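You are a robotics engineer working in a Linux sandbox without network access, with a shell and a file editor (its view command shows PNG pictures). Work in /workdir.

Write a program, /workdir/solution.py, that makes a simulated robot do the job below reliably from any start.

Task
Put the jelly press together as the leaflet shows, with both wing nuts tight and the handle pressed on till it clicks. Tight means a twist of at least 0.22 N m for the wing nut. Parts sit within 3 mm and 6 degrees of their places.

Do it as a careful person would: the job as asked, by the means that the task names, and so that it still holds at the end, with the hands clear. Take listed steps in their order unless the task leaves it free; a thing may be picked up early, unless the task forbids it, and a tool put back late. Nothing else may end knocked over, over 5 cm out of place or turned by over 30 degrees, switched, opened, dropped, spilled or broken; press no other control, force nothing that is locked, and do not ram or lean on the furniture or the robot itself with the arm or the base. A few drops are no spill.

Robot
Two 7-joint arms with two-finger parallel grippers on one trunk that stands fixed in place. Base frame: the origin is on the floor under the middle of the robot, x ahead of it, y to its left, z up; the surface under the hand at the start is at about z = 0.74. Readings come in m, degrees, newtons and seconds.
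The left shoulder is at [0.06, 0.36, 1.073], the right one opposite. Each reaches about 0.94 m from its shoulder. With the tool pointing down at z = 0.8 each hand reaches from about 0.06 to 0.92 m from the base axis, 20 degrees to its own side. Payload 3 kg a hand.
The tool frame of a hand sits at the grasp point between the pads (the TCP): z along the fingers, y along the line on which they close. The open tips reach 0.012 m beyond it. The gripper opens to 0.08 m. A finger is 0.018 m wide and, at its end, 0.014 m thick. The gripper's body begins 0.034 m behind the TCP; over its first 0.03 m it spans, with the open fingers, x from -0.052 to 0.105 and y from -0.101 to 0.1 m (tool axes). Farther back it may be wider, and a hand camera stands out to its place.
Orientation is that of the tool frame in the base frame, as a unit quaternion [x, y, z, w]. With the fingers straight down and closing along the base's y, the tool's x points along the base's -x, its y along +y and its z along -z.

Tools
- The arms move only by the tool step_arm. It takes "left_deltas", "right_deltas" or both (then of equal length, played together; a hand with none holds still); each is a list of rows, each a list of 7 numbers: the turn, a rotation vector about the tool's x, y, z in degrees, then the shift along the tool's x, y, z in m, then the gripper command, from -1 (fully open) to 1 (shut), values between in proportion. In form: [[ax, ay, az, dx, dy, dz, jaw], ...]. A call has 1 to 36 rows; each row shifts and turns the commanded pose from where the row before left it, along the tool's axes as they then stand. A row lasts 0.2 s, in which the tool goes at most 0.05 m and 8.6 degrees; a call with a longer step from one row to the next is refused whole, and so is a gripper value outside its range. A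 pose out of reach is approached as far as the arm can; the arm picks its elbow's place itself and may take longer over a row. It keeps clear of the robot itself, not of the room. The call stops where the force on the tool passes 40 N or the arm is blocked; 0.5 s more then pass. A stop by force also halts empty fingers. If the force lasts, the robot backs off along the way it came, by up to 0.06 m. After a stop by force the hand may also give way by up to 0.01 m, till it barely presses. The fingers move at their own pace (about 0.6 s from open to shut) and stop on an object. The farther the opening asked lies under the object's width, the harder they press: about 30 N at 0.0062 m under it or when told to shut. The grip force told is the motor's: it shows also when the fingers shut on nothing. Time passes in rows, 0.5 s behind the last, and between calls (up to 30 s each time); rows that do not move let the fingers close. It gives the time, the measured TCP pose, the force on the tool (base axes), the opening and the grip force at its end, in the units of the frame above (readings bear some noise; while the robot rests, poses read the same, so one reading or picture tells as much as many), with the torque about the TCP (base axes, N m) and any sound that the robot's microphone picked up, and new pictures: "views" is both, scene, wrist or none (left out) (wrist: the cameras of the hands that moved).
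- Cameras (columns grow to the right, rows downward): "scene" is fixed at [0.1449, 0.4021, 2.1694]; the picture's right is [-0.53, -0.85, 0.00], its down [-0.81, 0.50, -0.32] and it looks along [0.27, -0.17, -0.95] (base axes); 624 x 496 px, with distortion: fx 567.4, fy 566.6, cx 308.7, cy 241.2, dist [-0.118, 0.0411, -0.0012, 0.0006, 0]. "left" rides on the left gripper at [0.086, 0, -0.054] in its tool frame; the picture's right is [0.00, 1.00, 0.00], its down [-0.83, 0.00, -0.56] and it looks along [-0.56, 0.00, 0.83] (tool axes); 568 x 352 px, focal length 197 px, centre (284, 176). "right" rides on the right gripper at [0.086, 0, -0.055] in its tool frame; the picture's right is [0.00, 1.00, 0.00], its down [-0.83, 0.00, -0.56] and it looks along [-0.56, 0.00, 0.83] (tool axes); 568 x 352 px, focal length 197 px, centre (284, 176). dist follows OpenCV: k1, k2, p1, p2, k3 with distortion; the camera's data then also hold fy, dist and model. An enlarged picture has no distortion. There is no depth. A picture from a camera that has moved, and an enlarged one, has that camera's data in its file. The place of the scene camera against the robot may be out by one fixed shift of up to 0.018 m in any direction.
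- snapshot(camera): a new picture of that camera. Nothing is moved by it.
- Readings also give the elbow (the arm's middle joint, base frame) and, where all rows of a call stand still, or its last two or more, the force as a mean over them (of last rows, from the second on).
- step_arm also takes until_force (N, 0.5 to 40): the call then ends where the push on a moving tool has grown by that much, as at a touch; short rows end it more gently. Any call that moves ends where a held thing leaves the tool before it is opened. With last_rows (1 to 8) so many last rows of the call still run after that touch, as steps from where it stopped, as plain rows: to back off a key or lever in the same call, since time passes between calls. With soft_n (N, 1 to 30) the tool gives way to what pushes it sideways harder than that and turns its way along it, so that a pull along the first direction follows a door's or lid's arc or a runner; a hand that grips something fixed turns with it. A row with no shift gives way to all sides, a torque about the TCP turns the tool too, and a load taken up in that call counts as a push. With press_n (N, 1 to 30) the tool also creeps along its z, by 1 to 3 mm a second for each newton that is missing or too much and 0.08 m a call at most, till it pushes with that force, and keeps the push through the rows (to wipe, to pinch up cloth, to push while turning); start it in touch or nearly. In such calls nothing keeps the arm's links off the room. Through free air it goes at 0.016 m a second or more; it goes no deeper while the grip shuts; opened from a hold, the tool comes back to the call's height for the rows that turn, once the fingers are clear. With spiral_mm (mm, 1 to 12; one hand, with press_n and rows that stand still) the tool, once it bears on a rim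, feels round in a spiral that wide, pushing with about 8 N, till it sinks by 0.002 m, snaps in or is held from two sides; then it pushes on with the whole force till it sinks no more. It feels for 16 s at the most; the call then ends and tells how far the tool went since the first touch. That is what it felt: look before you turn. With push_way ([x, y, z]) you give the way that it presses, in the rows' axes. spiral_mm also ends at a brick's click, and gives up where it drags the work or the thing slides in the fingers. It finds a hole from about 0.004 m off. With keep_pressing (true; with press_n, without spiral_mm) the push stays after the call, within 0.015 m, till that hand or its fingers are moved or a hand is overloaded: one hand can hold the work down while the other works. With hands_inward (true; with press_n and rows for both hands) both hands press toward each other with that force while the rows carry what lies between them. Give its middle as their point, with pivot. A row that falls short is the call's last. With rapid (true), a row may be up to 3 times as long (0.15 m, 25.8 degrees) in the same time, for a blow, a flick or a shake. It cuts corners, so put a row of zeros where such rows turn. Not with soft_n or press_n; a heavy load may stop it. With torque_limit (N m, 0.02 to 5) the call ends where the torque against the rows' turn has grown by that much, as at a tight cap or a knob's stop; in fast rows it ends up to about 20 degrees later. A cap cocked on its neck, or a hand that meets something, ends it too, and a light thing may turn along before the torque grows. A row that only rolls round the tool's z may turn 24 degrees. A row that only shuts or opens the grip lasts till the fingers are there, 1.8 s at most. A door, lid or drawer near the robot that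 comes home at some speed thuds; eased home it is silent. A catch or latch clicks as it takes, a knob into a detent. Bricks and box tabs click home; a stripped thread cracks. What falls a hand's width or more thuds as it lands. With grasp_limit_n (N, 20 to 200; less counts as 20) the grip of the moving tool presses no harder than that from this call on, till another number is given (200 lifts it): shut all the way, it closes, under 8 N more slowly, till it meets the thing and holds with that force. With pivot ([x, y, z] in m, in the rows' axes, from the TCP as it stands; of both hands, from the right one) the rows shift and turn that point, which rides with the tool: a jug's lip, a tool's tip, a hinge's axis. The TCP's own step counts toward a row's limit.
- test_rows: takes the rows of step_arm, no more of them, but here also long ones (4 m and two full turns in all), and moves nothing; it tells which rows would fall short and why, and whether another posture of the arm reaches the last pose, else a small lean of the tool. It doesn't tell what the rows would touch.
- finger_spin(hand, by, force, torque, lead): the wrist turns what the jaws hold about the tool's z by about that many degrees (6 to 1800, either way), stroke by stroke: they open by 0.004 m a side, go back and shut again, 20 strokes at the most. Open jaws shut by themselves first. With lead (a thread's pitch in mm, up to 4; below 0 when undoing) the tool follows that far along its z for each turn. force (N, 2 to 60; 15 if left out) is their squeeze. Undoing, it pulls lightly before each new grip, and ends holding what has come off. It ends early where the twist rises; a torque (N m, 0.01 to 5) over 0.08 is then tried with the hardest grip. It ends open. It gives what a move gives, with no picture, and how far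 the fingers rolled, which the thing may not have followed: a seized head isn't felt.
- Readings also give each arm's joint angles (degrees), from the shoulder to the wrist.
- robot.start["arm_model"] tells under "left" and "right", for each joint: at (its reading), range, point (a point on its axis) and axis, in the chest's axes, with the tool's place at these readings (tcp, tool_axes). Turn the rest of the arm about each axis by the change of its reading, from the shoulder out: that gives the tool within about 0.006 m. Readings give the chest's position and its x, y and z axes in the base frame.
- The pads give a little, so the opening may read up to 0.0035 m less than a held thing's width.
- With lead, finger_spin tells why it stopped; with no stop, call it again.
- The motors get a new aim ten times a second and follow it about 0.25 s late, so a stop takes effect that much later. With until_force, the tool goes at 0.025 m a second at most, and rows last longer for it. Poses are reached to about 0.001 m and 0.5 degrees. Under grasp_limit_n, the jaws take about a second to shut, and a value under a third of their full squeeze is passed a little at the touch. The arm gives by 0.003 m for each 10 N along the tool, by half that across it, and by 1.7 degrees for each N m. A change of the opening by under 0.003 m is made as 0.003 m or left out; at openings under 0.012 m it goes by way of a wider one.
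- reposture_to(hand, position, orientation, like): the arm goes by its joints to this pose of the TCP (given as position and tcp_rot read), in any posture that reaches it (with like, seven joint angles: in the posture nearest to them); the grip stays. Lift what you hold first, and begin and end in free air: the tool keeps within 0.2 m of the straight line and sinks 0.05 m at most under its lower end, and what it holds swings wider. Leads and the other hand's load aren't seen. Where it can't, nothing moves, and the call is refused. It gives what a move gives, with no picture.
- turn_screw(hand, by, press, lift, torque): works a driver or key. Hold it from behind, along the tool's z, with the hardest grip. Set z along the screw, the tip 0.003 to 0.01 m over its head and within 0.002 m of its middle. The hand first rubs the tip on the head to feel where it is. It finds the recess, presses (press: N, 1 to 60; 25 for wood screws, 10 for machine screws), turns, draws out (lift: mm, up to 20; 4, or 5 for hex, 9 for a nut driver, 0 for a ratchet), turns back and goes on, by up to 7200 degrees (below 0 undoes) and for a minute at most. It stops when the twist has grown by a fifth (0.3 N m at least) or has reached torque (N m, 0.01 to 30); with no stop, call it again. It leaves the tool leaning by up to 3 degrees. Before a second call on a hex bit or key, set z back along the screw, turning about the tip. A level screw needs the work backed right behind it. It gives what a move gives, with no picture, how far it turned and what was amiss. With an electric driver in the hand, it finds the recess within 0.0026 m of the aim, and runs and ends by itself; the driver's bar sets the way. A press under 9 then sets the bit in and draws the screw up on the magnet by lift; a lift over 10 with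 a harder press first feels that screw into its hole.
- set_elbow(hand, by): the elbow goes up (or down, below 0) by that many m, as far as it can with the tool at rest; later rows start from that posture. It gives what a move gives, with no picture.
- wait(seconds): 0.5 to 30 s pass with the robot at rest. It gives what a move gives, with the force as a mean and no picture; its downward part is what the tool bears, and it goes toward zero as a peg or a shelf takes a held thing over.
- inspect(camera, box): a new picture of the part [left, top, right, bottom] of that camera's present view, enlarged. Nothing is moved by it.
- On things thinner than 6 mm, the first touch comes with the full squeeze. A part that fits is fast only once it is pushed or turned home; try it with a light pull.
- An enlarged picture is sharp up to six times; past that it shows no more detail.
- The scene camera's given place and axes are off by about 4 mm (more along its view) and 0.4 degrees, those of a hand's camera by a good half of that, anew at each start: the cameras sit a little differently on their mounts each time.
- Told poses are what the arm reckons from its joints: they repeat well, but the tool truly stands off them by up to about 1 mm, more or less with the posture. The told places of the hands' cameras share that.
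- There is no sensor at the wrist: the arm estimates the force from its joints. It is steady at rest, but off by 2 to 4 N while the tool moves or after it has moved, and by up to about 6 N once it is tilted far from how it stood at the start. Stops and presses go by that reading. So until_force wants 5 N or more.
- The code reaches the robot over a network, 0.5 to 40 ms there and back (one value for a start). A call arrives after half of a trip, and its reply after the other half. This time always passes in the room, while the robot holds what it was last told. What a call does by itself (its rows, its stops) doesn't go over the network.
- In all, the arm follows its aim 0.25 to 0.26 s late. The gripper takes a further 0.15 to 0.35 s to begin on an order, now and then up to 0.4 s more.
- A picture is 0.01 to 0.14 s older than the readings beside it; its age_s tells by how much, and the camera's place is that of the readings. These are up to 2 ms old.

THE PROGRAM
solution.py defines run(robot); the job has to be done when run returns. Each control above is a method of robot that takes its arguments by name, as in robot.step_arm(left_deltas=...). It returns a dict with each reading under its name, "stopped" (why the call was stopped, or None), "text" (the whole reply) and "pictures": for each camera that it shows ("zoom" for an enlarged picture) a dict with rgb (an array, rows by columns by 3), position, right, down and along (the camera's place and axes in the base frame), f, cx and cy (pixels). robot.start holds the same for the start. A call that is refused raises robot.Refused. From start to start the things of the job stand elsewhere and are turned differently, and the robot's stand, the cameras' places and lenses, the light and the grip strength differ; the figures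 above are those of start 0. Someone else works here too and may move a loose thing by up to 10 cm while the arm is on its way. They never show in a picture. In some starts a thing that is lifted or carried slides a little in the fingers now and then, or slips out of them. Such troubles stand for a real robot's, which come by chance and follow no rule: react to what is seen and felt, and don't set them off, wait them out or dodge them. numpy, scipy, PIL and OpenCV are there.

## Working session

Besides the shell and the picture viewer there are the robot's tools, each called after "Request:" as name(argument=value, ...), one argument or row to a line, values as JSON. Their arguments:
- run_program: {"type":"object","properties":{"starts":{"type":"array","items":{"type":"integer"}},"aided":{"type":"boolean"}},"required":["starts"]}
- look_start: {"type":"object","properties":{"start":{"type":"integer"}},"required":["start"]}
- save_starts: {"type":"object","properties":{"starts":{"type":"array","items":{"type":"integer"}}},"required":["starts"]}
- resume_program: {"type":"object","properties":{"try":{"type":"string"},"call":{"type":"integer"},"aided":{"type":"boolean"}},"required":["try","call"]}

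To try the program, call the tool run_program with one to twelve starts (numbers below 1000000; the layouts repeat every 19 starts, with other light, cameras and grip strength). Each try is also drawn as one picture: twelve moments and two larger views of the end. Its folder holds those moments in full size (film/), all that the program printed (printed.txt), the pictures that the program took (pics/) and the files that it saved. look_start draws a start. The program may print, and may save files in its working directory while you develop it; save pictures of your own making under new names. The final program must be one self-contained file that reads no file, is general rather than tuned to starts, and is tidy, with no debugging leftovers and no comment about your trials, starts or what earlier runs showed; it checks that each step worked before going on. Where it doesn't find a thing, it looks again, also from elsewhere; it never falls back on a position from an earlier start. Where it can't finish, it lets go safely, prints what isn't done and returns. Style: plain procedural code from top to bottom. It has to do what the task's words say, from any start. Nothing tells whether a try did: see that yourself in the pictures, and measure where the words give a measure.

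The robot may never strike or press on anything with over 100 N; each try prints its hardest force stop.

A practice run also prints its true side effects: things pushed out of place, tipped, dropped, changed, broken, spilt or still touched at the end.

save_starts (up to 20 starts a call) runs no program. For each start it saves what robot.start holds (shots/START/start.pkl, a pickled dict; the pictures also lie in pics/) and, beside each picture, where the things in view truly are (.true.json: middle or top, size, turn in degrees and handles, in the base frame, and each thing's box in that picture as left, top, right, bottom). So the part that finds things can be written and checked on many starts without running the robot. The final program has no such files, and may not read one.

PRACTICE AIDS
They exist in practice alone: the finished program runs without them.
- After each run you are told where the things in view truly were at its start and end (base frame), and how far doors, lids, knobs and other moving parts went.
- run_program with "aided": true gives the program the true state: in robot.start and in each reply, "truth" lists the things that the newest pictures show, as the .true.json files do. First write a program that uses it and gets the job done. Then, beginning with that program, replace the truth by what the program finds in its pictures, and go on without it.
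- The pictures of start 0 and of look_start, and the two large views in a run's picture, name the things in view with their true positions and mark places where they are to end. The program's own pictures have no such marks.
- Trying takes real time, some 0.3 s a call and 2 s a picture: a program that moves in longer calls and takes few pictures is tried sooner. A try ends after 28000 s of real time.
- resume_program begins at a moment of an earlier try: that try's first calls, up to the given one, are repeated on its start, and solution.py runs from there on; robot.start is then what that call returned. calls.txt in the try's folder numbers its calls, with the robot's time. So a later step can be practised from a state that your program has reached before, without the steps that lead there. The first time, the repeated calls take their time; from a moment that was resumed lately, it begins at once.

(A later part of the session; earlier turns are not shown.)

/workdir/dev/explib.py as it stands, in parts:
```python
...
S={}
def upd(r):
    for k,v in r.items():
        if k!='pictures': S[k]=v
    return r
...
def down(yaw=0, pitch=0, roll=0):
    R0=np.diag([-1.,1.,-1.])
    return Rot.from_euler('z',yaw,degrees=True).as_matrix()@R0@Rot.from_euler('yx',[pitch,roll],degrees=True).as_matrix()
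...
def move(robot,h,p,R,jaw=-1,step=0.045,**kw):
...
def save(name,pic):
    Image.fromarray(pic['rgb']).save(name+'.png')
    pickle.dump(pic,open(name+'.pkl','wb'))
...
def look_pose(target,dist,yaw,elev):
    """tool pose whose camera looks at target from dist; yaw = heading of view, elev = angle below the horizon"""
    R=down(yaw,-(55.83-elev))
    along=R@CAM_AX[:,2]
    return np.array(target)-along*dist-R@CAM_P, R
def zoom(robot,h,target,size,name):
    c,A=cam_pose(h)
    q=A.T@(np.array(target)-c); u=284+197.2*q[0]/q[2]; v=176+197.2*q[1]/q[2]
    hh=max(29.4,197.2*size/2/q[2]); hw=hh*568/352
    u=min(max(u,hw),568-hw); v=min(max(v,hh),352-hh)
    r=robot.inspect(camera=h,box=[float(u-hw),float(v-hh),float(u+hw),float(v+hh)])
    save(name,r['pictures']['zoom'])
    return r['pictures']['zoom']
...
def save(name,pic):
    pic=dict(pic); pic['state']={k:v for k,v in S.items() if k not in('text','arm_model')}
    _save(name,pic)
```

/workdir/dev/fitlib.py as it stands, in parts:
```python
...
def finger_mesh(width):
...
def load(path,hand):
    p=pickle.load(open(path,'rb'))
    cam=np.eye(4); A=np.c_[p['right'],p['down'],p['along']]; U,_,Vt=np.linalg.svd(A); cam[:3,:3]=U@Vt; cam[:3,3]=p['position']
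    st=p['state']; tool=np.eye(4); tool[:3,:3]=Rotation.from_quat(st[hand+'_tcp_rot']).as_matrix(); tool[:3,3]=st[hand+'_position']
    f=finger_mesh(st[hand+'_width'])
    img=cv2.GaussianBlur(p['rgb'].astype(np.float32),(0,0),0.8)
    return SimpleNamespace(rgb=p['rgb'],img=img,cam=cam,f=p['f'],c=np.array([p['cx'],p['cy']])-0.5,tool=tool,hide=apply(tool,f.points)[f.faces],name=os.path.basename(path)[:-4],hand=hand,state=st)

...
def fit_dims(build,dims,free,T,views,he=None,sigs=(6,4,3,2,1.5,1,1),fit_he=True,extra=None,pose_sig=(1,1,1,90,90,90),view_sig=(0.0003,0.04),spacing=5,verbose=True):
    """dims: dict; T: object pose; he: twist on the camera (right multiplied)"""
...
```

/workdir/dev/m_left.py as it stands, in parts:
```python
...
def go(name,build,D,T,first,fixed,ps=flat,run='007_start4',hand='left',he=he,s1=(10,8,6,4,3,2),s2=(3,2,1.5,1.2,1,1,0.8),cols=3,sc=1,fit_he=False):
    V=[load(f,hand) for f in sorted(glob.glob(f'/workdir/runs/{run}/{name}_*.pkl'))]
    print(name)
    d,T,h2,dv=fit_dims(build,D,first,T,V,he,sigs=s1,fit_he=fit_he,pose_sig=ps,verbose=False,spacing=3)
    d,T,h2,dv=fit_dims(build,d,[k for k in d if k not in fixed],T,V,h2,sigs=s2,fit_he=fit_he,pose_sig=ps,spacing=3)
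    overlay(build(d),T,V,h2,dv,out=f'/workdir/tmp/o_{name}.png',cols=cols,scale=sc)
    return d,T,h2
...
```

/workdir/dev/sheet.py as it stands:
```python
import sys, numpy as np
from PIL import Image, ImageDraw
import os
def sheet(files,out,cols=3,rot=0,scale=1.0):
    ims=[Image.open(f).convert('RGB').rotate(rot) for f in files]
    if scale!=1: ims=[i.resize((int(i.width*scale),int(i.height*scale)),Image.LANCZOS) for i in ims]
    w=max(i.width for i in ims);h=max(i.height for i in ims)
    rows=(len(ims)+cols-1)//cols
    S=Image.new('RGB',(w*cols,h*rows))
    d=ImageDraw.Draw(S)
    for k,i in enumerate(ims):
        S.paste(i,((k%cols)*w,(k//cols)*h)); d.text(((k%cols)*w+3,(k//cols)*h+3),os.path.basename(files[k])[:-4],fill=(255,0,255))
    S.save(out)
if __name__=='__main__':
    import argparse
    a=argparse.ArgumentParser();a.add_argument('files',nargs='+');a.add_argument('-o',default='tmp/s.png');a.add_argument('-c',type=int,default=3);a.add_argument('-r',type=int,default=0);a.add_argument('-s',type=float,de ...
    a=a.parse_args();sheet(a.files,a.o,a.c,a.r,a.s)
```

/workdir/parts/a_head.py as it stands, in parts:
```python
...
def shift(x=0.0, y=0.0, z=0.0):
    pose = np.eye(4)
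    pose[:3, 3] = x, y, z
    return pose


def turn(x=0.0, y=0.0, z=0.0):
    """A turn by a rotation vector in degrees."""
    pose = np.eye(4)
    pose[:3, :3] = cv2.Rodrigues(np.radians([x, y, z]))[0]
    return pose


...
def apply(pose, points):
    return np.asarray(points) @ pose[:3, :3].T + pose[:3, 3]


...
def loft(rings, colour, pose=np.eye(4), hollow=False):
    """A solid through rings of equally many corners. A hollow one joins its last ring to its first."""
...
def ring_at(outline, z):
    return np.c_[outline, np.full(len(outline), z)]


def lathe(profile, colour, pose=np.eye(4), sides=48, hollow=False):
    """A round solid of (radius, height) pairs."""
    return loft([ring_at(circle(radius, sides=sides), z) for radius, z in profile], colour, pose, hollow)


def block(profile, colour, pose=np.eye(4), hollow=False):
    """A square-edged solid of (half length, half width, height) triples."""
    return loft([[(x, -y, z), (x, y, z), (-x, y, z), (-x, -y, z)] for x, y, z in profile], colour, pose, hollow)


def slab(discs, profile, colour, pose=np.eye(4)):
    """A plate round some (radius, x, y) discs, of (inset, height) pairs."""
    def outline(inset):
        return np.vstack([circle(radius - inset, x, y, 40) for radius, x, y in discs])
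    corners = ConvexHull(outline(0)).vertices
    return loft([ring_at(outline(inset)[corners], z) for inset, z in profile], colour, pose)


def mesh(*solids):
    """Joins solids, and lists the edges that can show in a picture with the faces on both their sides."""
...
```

View /workdir/tmp/s.png

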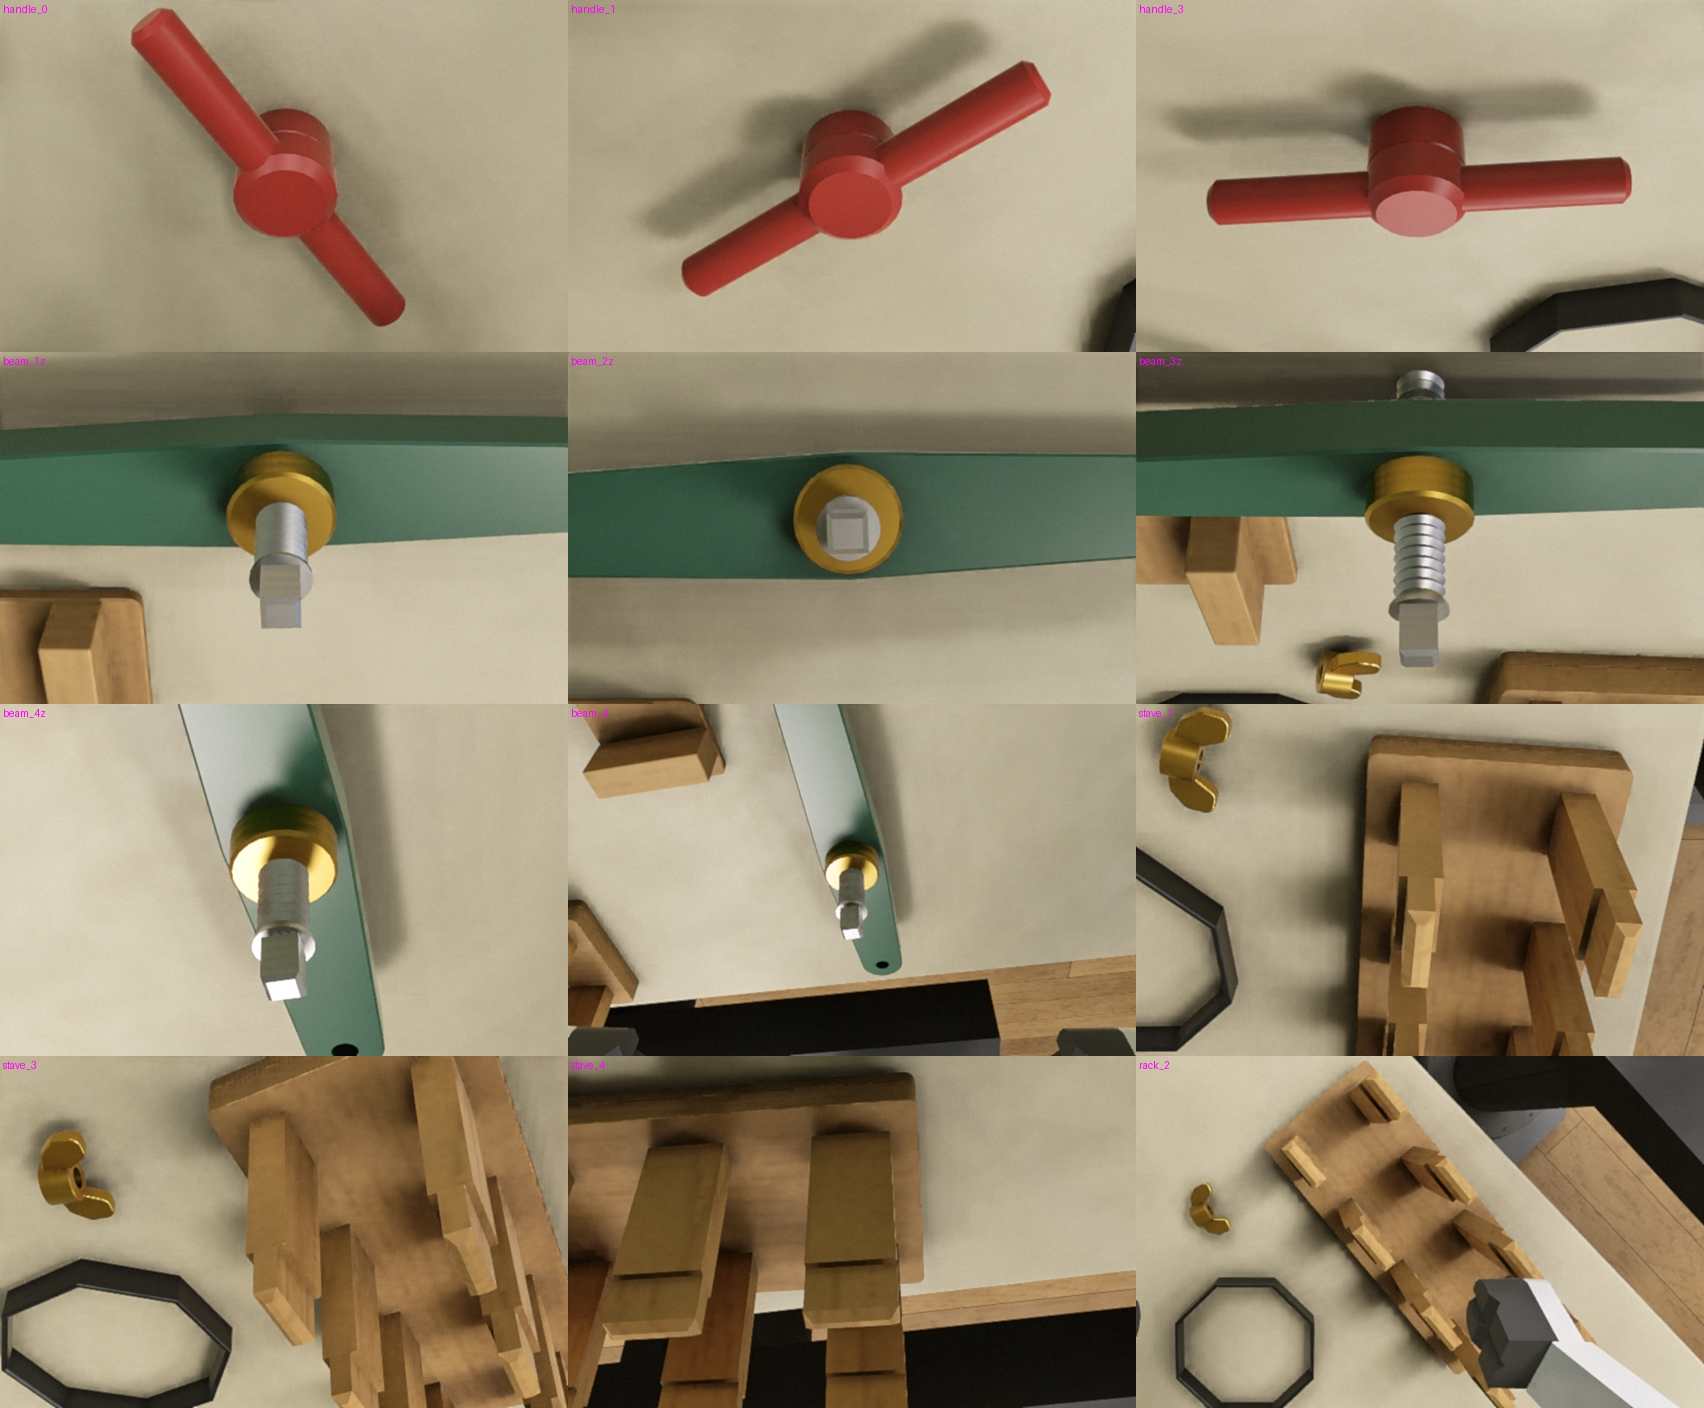

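```bash
cd /workdir; cat >> dev/explib.py <<'E'
def grip(robot,h,jaw,**kw):
    r=upd(robot.step_arm(**{h+'_deltas':[[0,0,0,0,0,0,jaw]]},views='none',**kw)); print('grip',S[h+'_width'],S[h+'_grip_force'],r['stopped'])
E
cat dev/explib.py > solution.py; cat >> solution.py <<'E'
def run(robot):
    upd(robot.start)
    move(robot,'right',[0.45,-0.35,1.12],down(0))
    move(robot,'left',[0.76,0.2,1.03],down(0,-20))
    move(robot,'left',[0.80,0.22,0.97],down(0,-20))
    r=robot.snapshot(camera='left'); save('leaf',r['pictures']['left'])
    for k,(u,v) in enumerate([(284+x,176+y) for y in (-90,-35,20) for x in (-100,-20,60)]):
        r=robot.inspect(camera='left',box=[u-47,v-29.2,u+47,v+29.2]); save(f'panel{k:02d}',r['pictures']['zoom'])
    move(robot,'left',[0.76,0.2,1.05],down(0,-20))
    move(robot,'left',[0.5,0.45,1.1],down(0))
    h='right'
    move(robot,h,[0.542,-0.241,0.95],down(92),jaw=-0.3)
    move(robot,h,[0.542,-0.241,0.87],down(92),jaw=-0.3)
    move(robot,h,[0.542,-0.241,0.838],down(92),jaw=-0.3)
    grip(robot,h,1)
    move(robot,h,[0.542,-0.241,0.87],down(92),jaw=1,step=0.01)
    move(robot,h,[0.542,-0.241,1.1],down(92),jaw=1)
    print(robot.wait(seconds=1)['text'])
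    r=robot.snapshot(camera='right'); save('inhand',r['pictures']['right'])
    p,R=look_pose([0.5,-0.05,1.07],0.2,-90,0)
    move(robot,'left',p,R)
    for i,yaw in enumerate([90,0,-90,45]):
        move(robot,h,[0.5,-0.05,1.11],down(yaw),jaw=1)
        zoom(robot,'left',[0.5,-0.05,1.07],0.115,f'held_{i}')
        zoom(robot,'left',[0.5,-0.05,1.03],0.05,f'held_{i}z')
    move(robot,h,[0.542,-0.241,0.95],down(92),jaw=1)
E
```

```text
(no output)
```

Request:
run_program(
  starts=[0],
  aided=true,
)

```text
start 0: the program ran to its end; ended at 45 s after 37 calls; force stops 0; side effects: press stave7 is still touched; picture: runs/009_start0/film.png
truly, at the start (base frame, m): press base middle [0.729, 0.16, 0.852], turned -89.0 degrees; juice cup middle [0.495, 0.428, 0.763], turned 120.0 degrees; juice pan middle [0.759, 0.42, 0.752], turned -174.0 degrees; oak stave middle [0.475, -0.057, 0.794], turned 2.0 degrees; oak stave middle [0.478, -0.119, 0.794], turned 2.0 degrees; oak stave middle [0.48, -0.181, 0.794], turned 2.0 degrees; oak stave middle [0.482, -0.243, 0.794], turned 2.0 degrees; oak stave middle [0.535, -0.055, 0.794], turned 2.0 degrees; oak stave middle [0.538, -0.117, 0.794], turned 2.0 degrees; oak stave middle [0.54, -0.179, 0.794], turned 2.0 degrees; oak stave middle [0.542, -0.241, 0.794], turned 2.0 degrees; basket hoop middle [0.72, -0.066, 0.748], turned -105.0 degrees; press ram middle [0.511, 0.549, 0.788], turned 83.0 degrees; cross beam middle [0.7, -0.316, 0.793], turned -41.0 degrees; wing nut middle [0.859, 0.561, 0.749], turned -10.0 degrees; wing nut middle [0.667, -0.177, 0.749], turned 37.0 degrees
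truly, at the end (base frame, m): press base middle [0.729, 0.16, 0.852], turned -89.0 degrees; juice cup middle [0.495, 0.428, 0.763], turned 120.0 degrees; juice pan middle [0.759, 0.42, 0.752], turned -174.0 degrees; oak stave middle [0.475, -0.057, 0.794], turned 2.0 degrees; oak stave middle [0.478, -0.119, 0.794], turned 2.0 degrees; oak stave middle [0.48, -0.181, 0.794], turned 2.0 degrees; oak stave middle [0.482, -0.243, 0.794], turned 2.0 degrees; oak stave middle [0.535, -0.055, 0.794], turned 2.0 degrees; oak stave middle [0.538, -0.117, 0.794], turned 2.0 degrees; oak stave middle [0.54, -0.179, 0.794], turned 2.0 degrees; oak stave middle [0.543, -0.24, 0.906], turned 2.0 degrees; basket hoop middle [0.72, -0.066, 0.748], turned -105.0 degrees; press ram middle [0.511, 0.549, 0.788], turned 83.0 degrees; cross beam middle [0.7, -0.316, 0.793], turned -41.0 degrees; wing nut middle [0.859, 0.561, 0.749], turned -10.0 degrees; wing nut middle [0.667, -0.177, 0.749], turned 37.0 degrees
right at [ 0.4503 -0.3497  1.1198] err [ 0.3  0.3 -0.2] 0.16 [2.9, -29.8, -1.2, 140.9, -0.7, 68.9, 2.1]
left at [0.7598 0.1996 1.0298] err [-0.2 -0.4 -0.2] 0.3 [9.9, 22.7, 4.0, 99.8, -9.7, 38.3, 20.2]
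left at [0.8002 0.2202 0.9702] err [0.2 0.2 0.2] 0.41 [8.1, 33.2, 3.5, 92.4, -9.4, 35.3, 17.0]
left at [0.7601 0.1998 1.0495] err [ 0.1 -0.2 -0.5] 0.27 [10.1, 21.6, 3.9, 98.5, -9.4, 40.7, 19.7]
left at [0.501  0.4499 1.1012] err [ 1.  -0.1  1.2] 0.28 [-4.6, -18.2, -6.4, 133.6, -2.3, 64.7, -9.9]
right at [ 0.5414 -0.2406  0.9506] err [-0.6  0.4  0.6] 0.32 [18.5, 1.3, -4.6, 136.6, 0.3, 42.3, -78.1]
right at [ 0.5417 -0.2411  0.8704] err [-0.3 -0.1  0.4] 0.45 [17.9, 11.4, -3.9, 138.3, 1.8, 30.3, -79.8]
right at [ 0.5422 -0.2412  0.8378] err [ 0.2 -0.2 -0.2] 0.34 [17.6, 16.1, -3.5, 138.1, 2.5, 25.7, -79.9]
grip 0.0074 29.7 None
right at [ 0.5422 -0.2408  0.8703] err [0.2 0.2 0.3] 0.27 [17.9, 11.4, -3.9, 138.2, 1.0, 30.6, -78.6]
right at [ 0.5425 -0.2401  1.0987] err [ 0.5  0.9 -1.3] 0.31 [17.4, -9.7, -3.3, 125.4, -0.5, 64.5, -77.9]
clock: 22.9
left_position: [0.5009, 0.45, 1.1013]
left_tcp_rot: [0.002, 1.0, 0.001, -0.001]
left_contact_force: [1.3, 0.1, 1.7]
left_mean force: [1.38, 0.05, 1.69]
left_torque: [0.0, 0.18, 0.03]
left_width: 0.08
left_grip_force: 0.1
left_joint angles: [-4.6, -18.3, -6.4, 133.6, -2.3, 64.7, -9.9]
left_elbow: [0.038, 0.367, 1.3989]
right_position: [0.5425, -0.2401, 1.0988]
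right_tcp_rot: [0.721, -0.693, -0.001, 0.001]
right_contact_force: [2.4, 1.3, 0.5]
right_mean force: [2.21, 1.26, 0.52]
right_torque: [-0.13, 0.18, 0.04]
right_width: 0.0074
right_grip_force: 30.0
right_joint angles: [17.4, -9.7, -3.3, 125.4, -0.5, 64.4, -77.9]
right_elbow: [0.088, -0.3563, 1.398]
chest position: [-0.0001, -0.0001, 1.0731]
chest axes: [[1.0, 0.0, 0.0], [0.0, 1.0, 0.0], [0.0, 0.0, 1.0]]
left at [0.5005 0.0577 1.1098] err [ 0.5  1.1 -0.7] 0.29 [43.4, -11.2, -19.6, 134.9, 66.3, 51.5, -108.9]
right at [ 0.5    -0.0508  1.1102] err [ 0.  -0.8  0.2] 0.36 [26.1, -3.3, 8.8, 116.6, 0.7, 66.6, -55.8]
right at [ 0.5    -0.049   1.1107] err [0.  1.  0.7] 0.0 [23.5, -3.1, 11.5, 116.3, 0.7, 66.8, 34.7]
right at [ 0.4998 -0.0505  1.1092] err [-0.2 -0.5 -0.8] 0.4 [-61.1, -46.2, 76.7, 113.5, 44.9, 82.6, 92.9]
right at [ 0.5    -0.0501  1.1092] err [ 0.  -0.1 -0.8] 1.0 [-46.8, -15.2, 76.5, 115.8, 15.7, 68.8, -20.6]
right at [ 0.5427 -0.2408  0.9488] err [ 0.7  0.2 -1.2] 0.63 [-45.7, 3.3, 59.5, 136.3, -3.8, 42.3, -75.8]
```

```bash
cd /workdir/runs/009_start0; python3 ../../dev/sheet.py held*.png inhand.png -o ../../tmp/s.png -c 3 -r 180; python3 ../../dev/sheet.py panel*.png -o ../../tmp/s2.png -c 3 -r 180
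```

```text
(no output)
```

View /workdir/tmp/s.png

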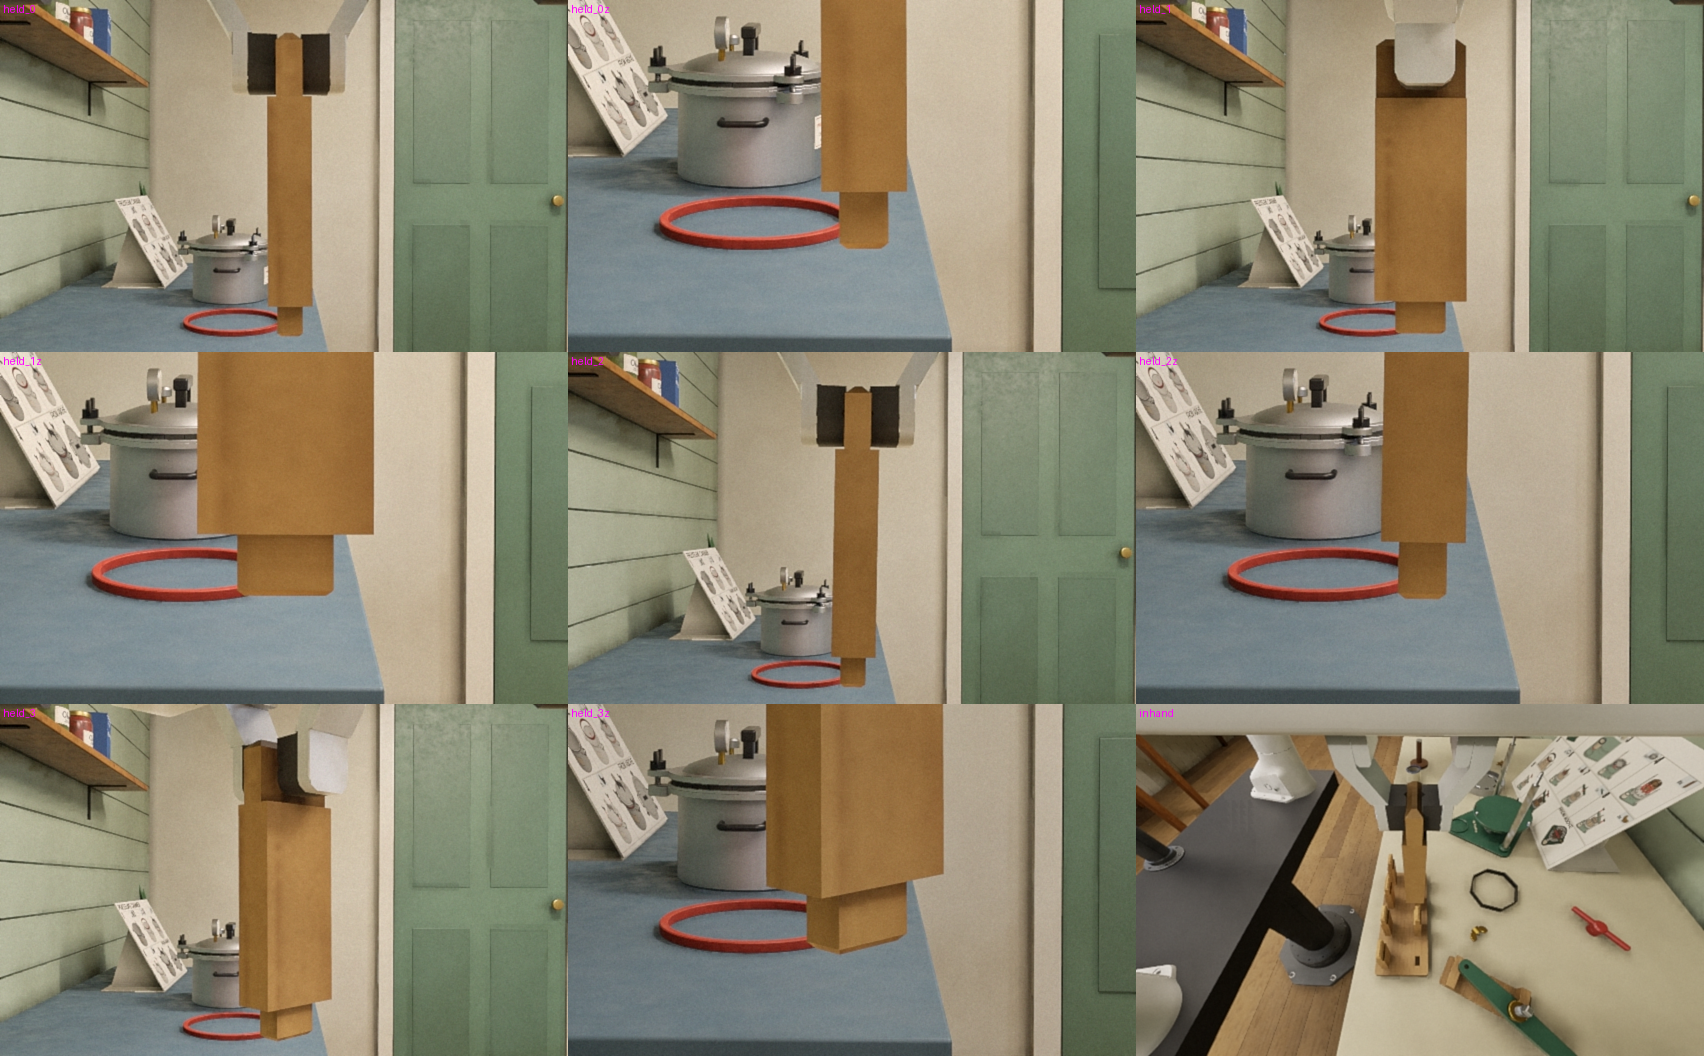

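View /workdir/tmp/s2.png

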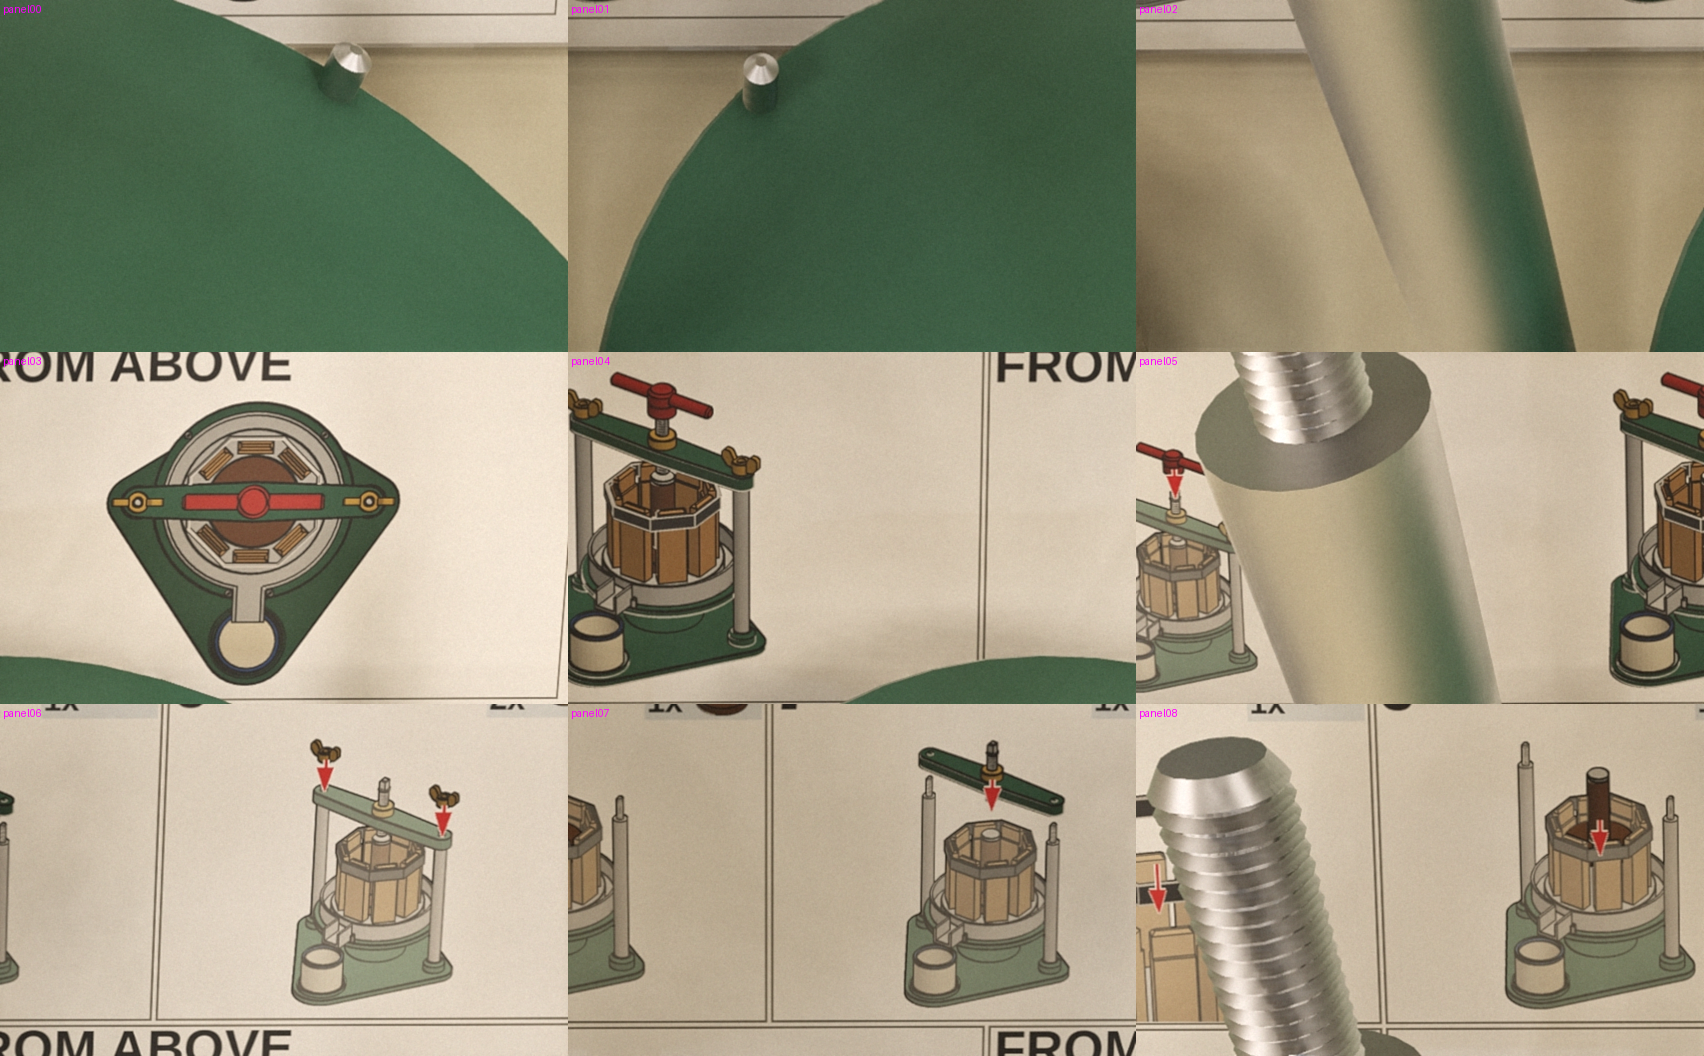

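```bash
cd /workdir/dev; cat > m_right.py <<'E'
from m_left import *
def hoop(d):
    d=SimpleNamespace(**d); k=1/math.cos(math.pi/8)
    return mesh(lathe([(d.ro*k,0),(d.ro*k,d.h),((d.ri+d.c)*k,d.h),(d.ri*k,d.h-d.cz),(d.ri*k,d.cz),((d.ri+d.c)*k,0)],'black',sides=8,hollow=True))
def handle(d):
    d=SimpleNamespace(**d)
    return mesh(lathe([(d.r0,0),(d.r0,d.z0),(d.r,d.z0+0.3),(d.r,d.h-d.cz),(d.r-d.c,d.h)],'red',sides=32),
      lathe([(d.b-d.bc,-d.l),(d.b,d.bc-d.l),(d.b,d.l-d.bc),(d.b-d.bc,d.l)],'red',shift(z=d.bz*MM)@turn(y=90),24))
def beam(d):
    d=SimpleNamespace(**d)
    def outline(i):
        a=np.radians(np.linspace(-87,87,13)); e=np.c_[d.ex+(d.er-i)*np.cos(a),(d.er-i)*np.sin(a)]
        h=np.vstack([e,[(0,d.w-i)]]); return np.vstack([h,-h])
    s=[loft([ring_at(outline(0),0),ring_at(outline(0),d.t-d.c),ring_at(outline(d.c),d.t)],'green')]
    for x in(-1,1): s.append(lathe([(d.hr,-0.05),(d.hr,d.t+0.05)],'black',shift(x*0.095),24))
    s.append(lathe([(d.br,d.t),(d.br,d.bz-d.bc),(d.br-d.bc,d.bz)],'brass',sides=32))
    s.append(lathe([(d.sr,d.foot),(d.sr,d.cz0),(d.cr,d.cz0+0.1),(d.cr,d.cz)],'steel',sides=32))
    s.append(block([(d.q,d.q,d.cz),(d.q,d.q,d.top-d.qc),(d.q-d.qc,d.q-d.qc,d.top)],'steel'))
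    return mesh(*s)
def stave_s(d,at=np.eye(4)):
    return [block([(d.tx-d.tc,d.ty-d.tc,-d.tl),(d.tx,d.ty,d.tc-d.tl),(d.tx,d.ty,0)],'wood',at),
      block([(d.x,d.y,0),(d.x,d.y,d.sh)],'wood',at),
      block([(d.nx,d.y,d.sh),(d.nx,d.y,d.h-d.cz),(d.nx-d.cx,d.y-d.cy,d.h)],'wood',at)]
def stave(d): return mesh(*stave_s(SimpleNamespace(**d)))
def rack(d):
    d=SimpleNamespace(**d); s=[slab([(d.rr,x*(d.rx-d.rr),y*(d.ry-d.rr)) for x in(-1,1) for y in (-1,1)],[(0,0),(0,d.rz-d.rc),(d.rc,d.rz)],'wood')]
    for x in(-.5,.5):
        for y in(-1.5,-.5,.5,1.5): s+=stave_s(d,shift(x*d.px*MM,y*d.py*MM,d.rz*MM))[1:]
    return mesh(*s)
SD=dict(tx=3.7,ty=7.7,tc=1,tl=9,x=7,y=14.5,sh=67,nx=4,h=86,cz=3,cx=2.5,cy=2.5)
if __name__=='__main__':
    kw=dict(run='008_start13',hand='right')
    D=dict(ex=97,er=11,w=17,t=16,c=1,hr=4.6,br=14,bz=26,bc=1,sr=6,foot=-18,cz0=50,cz=52,cr=7.5,q=4.5,top=65,qc=1.3)
    d,T,h=go('beam',beam,D,shift(0.433,-0.405,0.758)@turn(z=-178),['t','bz','cz','cz0','top'],['ex','foot'],ps=(1,1,1,1e-3,1e-3,90),he=np.zeros(6),fit_he=True,s1=(14,10,8,6,4,3,2),**kw)
    go('hoop',hoop,dict(ro=54.5,ri=51.5,h=16,c=1,cz=2),shift(0.523,-0.115,0.74)@turn(z=-90),[],[],ps=(1,1,1,1e-3,1e-3,90),he=h,**kw)
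    go('handle',handle,dict(r0=13.5,z0=12,r=14,h=28,cz=2.5,c=2.5,b=6,bc=1.5,l=58,bz=20),shift(0.67,-0.192,0.74)@turn(z=-145),['bz'],[],ps=(1,1,1,1e-3,1e-3,90),he=h,**kw)
    RD=dict(SD,rr=5,rx=48,ry=120,rz=16,rc=1,px=60,py=62)
    go('[rs][at][ac][kv]*',rack,RD,shift(0.359,-0.098,0.74)@turn(z=-5),['rx','ry','rz','sh','h'],['tx','ty','tc','tl','px','py'],ps=(1,1,1,1e-3,1e-3,90),he=h,**kw)
E
sed -i "s#out=f'/workdir/tmp/o_{name}.png'#out=f'/workdir/tmp/o_{name if name.isalpha() else \"rack\"}.png'#" m_left.py; python3 m_right.py
```

```text
beam
er=12.72(0.05)  w=17.01(0.03)  t=15.99(0.06)  c=-0.10(0.02)  hr=3.04(0.18)  br=14.27(0.03)  bz=26.01(0.08)  bc=-0.03(0.03)  sr=6.47(0.04)  cz0=51.13(0.14)  cz=52.46(0.12)  cr=7.66(0.03)  q=4.63(0.03)  top=65.64(0.13)  qc=1.23(0.05)
inl 0.77 pose [ 433.79 -404.28  759.06    0.     -0.   -178.12] he [ 1.05 -0.3  -4.38 -0.53 -0.14 -0.21]
view dev mm [0.63 0.49 0.17 1.   0.34 0.7  0.35 0.78 0.24 0.6 ]
hoop
ro=55.44(0.07)  ri=52.25(0.11)  h=14.85(0.10)  c=0.36(0.09)  cz=1.17(0.42)
inl 0.77 pose [ 523.63 -113.54  742.94    0.      0.    -89.98] he [ 1.05 -0.3  -4.38 -0.53 -0.14 -0.21]
view dev mm [0.5  0.27 0.38 0.71]
handle
r0=14.07(0.08)  z0=13.49(0.18)  r=14.26(0.04)  h=28.12(0.20)  cz=3.30(0.11)  c=2.98(0.05)  b=6.48(0.02)  bc=1.95(0.09)  l=59.43(0.12)  bz=20.01(0.18)
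inl 0.78 pose [ 670.75 -190.61  742.67    0.      0.   -145.08] he [ 1.05 -0.3  -4.38 -0.53 -0.14 -0.21]
view dev mm [0.18 0.27 0.29 0.13]
[rs][at][ac][kv]*
x=6.79(0.02)  y=14.54(0.02)  sh=63.94(0.07)  nx=4.07(0.02)  h=83.76(0.07)  cz=2.90(0.06)  cx=2.82(0.03)  cy=2.76(0.07)  rr=4.67(0.25)  rx=50.15(0.03)  ry=118.10(0.04)  rz=12.06(0.13)  rc=0.04(0.03)
inl 0.73 pose [359.   -97.98 750.99   0.    -0.    -4.88] he [ 1.05 -0.3  -4.38 -0.53 -0.14 -0.21]
view dev mm [1.99 1.61 1.15 2.17 2.49 3.18 1.19 1.05 1.64 2.89]
```

View /workdir/tmp/o_beam.png

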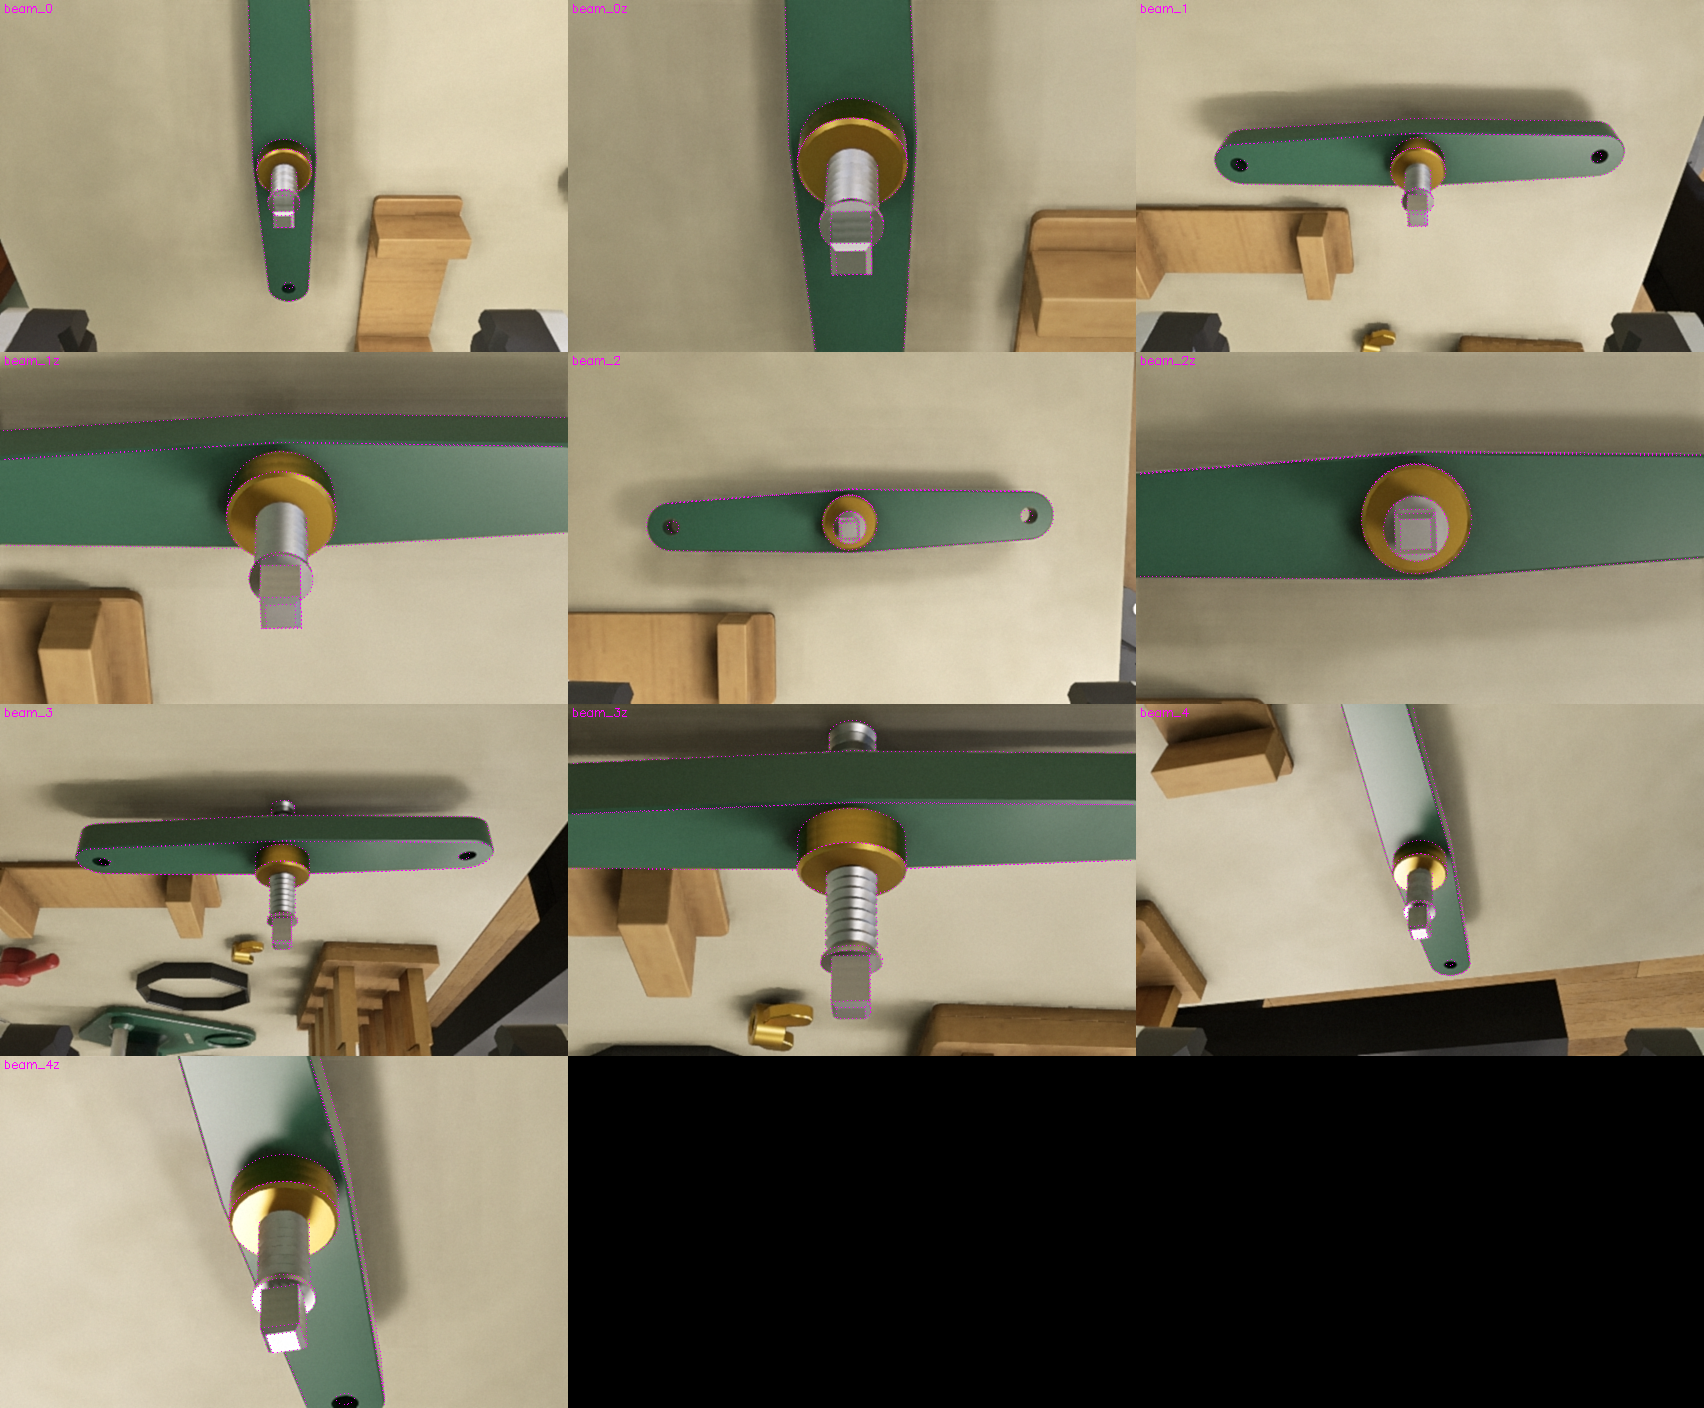

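```bash
cd /workdir/dev; cat > t2.py <<'E'
from m_right import *
kw=dict(run='008_start13',hand='right')
D=dict(ex=95,er=13,w=17,t=16,c=1,hr=4.6,br=14,bz=26,bc=1,sr=6.3,foot=-18,cz0=50.5,cz=52,cr=7.5,q=4.5,top=65,qc=1.3)
d,T,h=go('beam',beam,D,shift(0.433,-0.405,0.758)@turn(z=-178),['t','bz','cz','cz0','top'],['ex','er','foot','c','bc'],ps=(1,1,1,1e-3,1e-3,90),he=np.zeros(6),fit_he=True,s1=(14,10,8,6,4,3,2),s2=(2,1.5,1,0.8,0.6),**kw)
go('hoop',hoop,dict(ro=54.5,ri=51.5,h=16,c=1.2,cz=2),shift(0.523,-0.115,0.74)@turn(z=-90),[],['h','ro'],ps=(1,1,1,1e-3,1e-3,90),he=h,s2=(1,0.7,0.6,0.6),cols=2,sc=1.5,**kw)
go('handle',handle,dict(r0=13.5,z0=13,r=14,h=28,cz=3,c=3,b=6.4,bc=2,l=58,bz=20),shift(0.67,-0.192,0.74)@turn(z=-145),['bz'],['l'],ps=(1,1,1,1e-3,1e-3,90),he=h,s2=(1.5,1,0.7,0.6,0.6),**kw)
# held stave, each pair of pictures on its own
for i in (0,1,2,3):
    V=[load(f'/workdir/runs/009_start0/held_{i}{z}.pkl','left') for z in ('','z')]
    st=V[0].state; tool=np.eye(4); tool[:3,:3]=Rotation.from_quat(st['right_tcp_rot']).as_matrix(); tool[:3,3]=st['right_position']
    T=tool@turn(x=180)@turn(z=90)@shift(z=-0.082)
    f=finger_mesh(0.0074); ex=apply(tool,f.points)[f.faces]
    D=dict(SD,tl=10,sh=66,h=85,nx=4,x=7)
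    d,T,he,dv=fit_dims(stave,D,['sh','tl'],T,V,sigs=(30,20,14,10,6,4,3),fit_he=False,extra=ex,verbose=False,view_sig=(1e-5,1e-3),spacing=3)
    d,T,he,dv=fit_dims(stave,d,['sh','tl','tc','h']+(['tx','x','nx'] if i in(0,2) else ['ty','y'] if i==1 else ['tx','ty','x']),T,V,sigs=(3,2,1,1),fit_he=False,extra=ex,view_sig=(1e-5,1e-3),spacing=3,pose_sig=(0.003,0.003,0.003,1,1,1))
RD=dict(SD,sh=66,h=85,cz=3,cx=2.8,cy=2.8,rr=5,rx=50,ry=118,rz=17,rc=1,px=60,py=62)
go('[rs][at][ac][kv]*',rack,RD,shift(0.359,-0.098,0.74)@turn(z=-5),['rx','ry','sh','h'],['tx','ty','tc','tl','px','py','rc'],ps=(1,1,1,1e-3,1e-3,90),he=h,**kw)
E
python3 t2.py
```

```text
beam
w=17.04(0.02)  t=15.17(0.04)  hr=4.22(0.09)  br=14.01(0.02)  bz=26.14(0.06)  sr=6.37(0.03)  cz0=51.20(0.10)  cz=51.24(0.09)  cr=7.52(0.02)  q=4.53(0.02)  top=64.21(0.09)  qc=1.21(0.03)
inl 0.69 pose [ 433.89 -404.69  759.11   -0.      0.   -178.13] he [ 0.71  1.57  1.12  0.05 -0.08 -0.19]
view dev mm [0.53 0.14 0.24 0.49 0.17 0.69 0.36 0.83 0.43 0.44]
hoop
ri=51.70(0.02)  c=0.91(0.03)  cz=0.91(0.04)
inl 0.7 pose [ 523.64 -113.67  740.17    0.     -0.    -90.03] he [ 0.71  1.57  1.12  0.05 -0.08 -0.19]
view dev mm [0.73 0.41 0.83 0.56]
handle
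r0=13.84(0.07)  z0=10.34(1.59)  r=13.90(0.03)  h=27.47(0.15)  cz=3.19(0.08)  c=2.93(0.04)  b=6.33(0.02)  bc=1.98(0.06)  bz=19.49(0.15)
inl 0.79 pose [ 670.87 -190.63  742.5     0.     -0.   -145.1 ] he [ 0.71  1.57  1.12  0.05 -0.08 -0.19]
view dev mm [0.32 0.4  0.39 0.22]
sh=64.66(0.80)  tl=10.77(0.26)  tc=0.01(0.21)  h=84.95(1.02)  tx=4.06(0.08)  x=6.87(0.09)  nx=4.14(0.14)
inl 0.83 pose [ 4.97800e+02 -5.20000e+01  1.02925e+03  3.30000e-01  4.80000e-01
  7.90000e-01] he [ 0.  0. -0. -0.  0.  0.]
view dev mm [0. 0.]
sh=64.09(0.78)  tl=10.46(1.42)  tc=-0.06(1.42)  h=84.45(1.04)  ty=7.98(0.12)  y=14.45(0.18)
inl 0.84 pose [ 499.26  -47.38 1029.87    2.11    2.31  -91.39] he [-0. -0. -0.  0. -0. -0.]
view dev mm [0. 0.]
sh=64.88(0.80)  tl=10.77(0.26)  tc=0.00(0.21)  h=85.36(1.02)  tx=4.06(0.08)  x=6.89(0.09)  nx=4.16(0.14)
inl 0.83 pose [ 4.98950e+02 -5.41000e+01  1.02899e+03 -1.39000e+00 -7.00000e-01
  1.79280e+02] he [-0.  0. -0. -0. -0.  0.]
view dev mm [0. 0.]
sh=65.79(0.26)  tl=9.13(0.39)  tc=0.01(0.16)  h=86.77(0.51)  tx=1.12(1.36)  ty=7.69(0.09)  x=6.32(1.37)
inl 0.67 pose [ 499.48  -46.56 1027.98    1.03    1.38  -85.83] he [ 0.  0. -0. -0.  0.  0.]
view dev mm [0. 0.]
[rs][at][ac][kv]*
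x=6.81(0.02)  y=14.53(0.02)  sh=64.04(0.07)  nx=4.04(0.02)  h=84.11(0.07)  cz=2.95(0.06)  cx=2.76(0.03)  cy=2.77(0.07)  rr=5.62(0.03)  rx=50.48(0.03)  ry=118.29(0.07)  rz=17.52(0.14)
inl 0.71 pose [359.57 -96.67 740.87   0.     0.    -4.84] he [ 0.71  1.57  1.12  0.05 -0.08 -0.19]
view dev mm [0.43 0.52 0.17 0.48 0.33 0.8  0.54 0.14 0.61 0.32]
```

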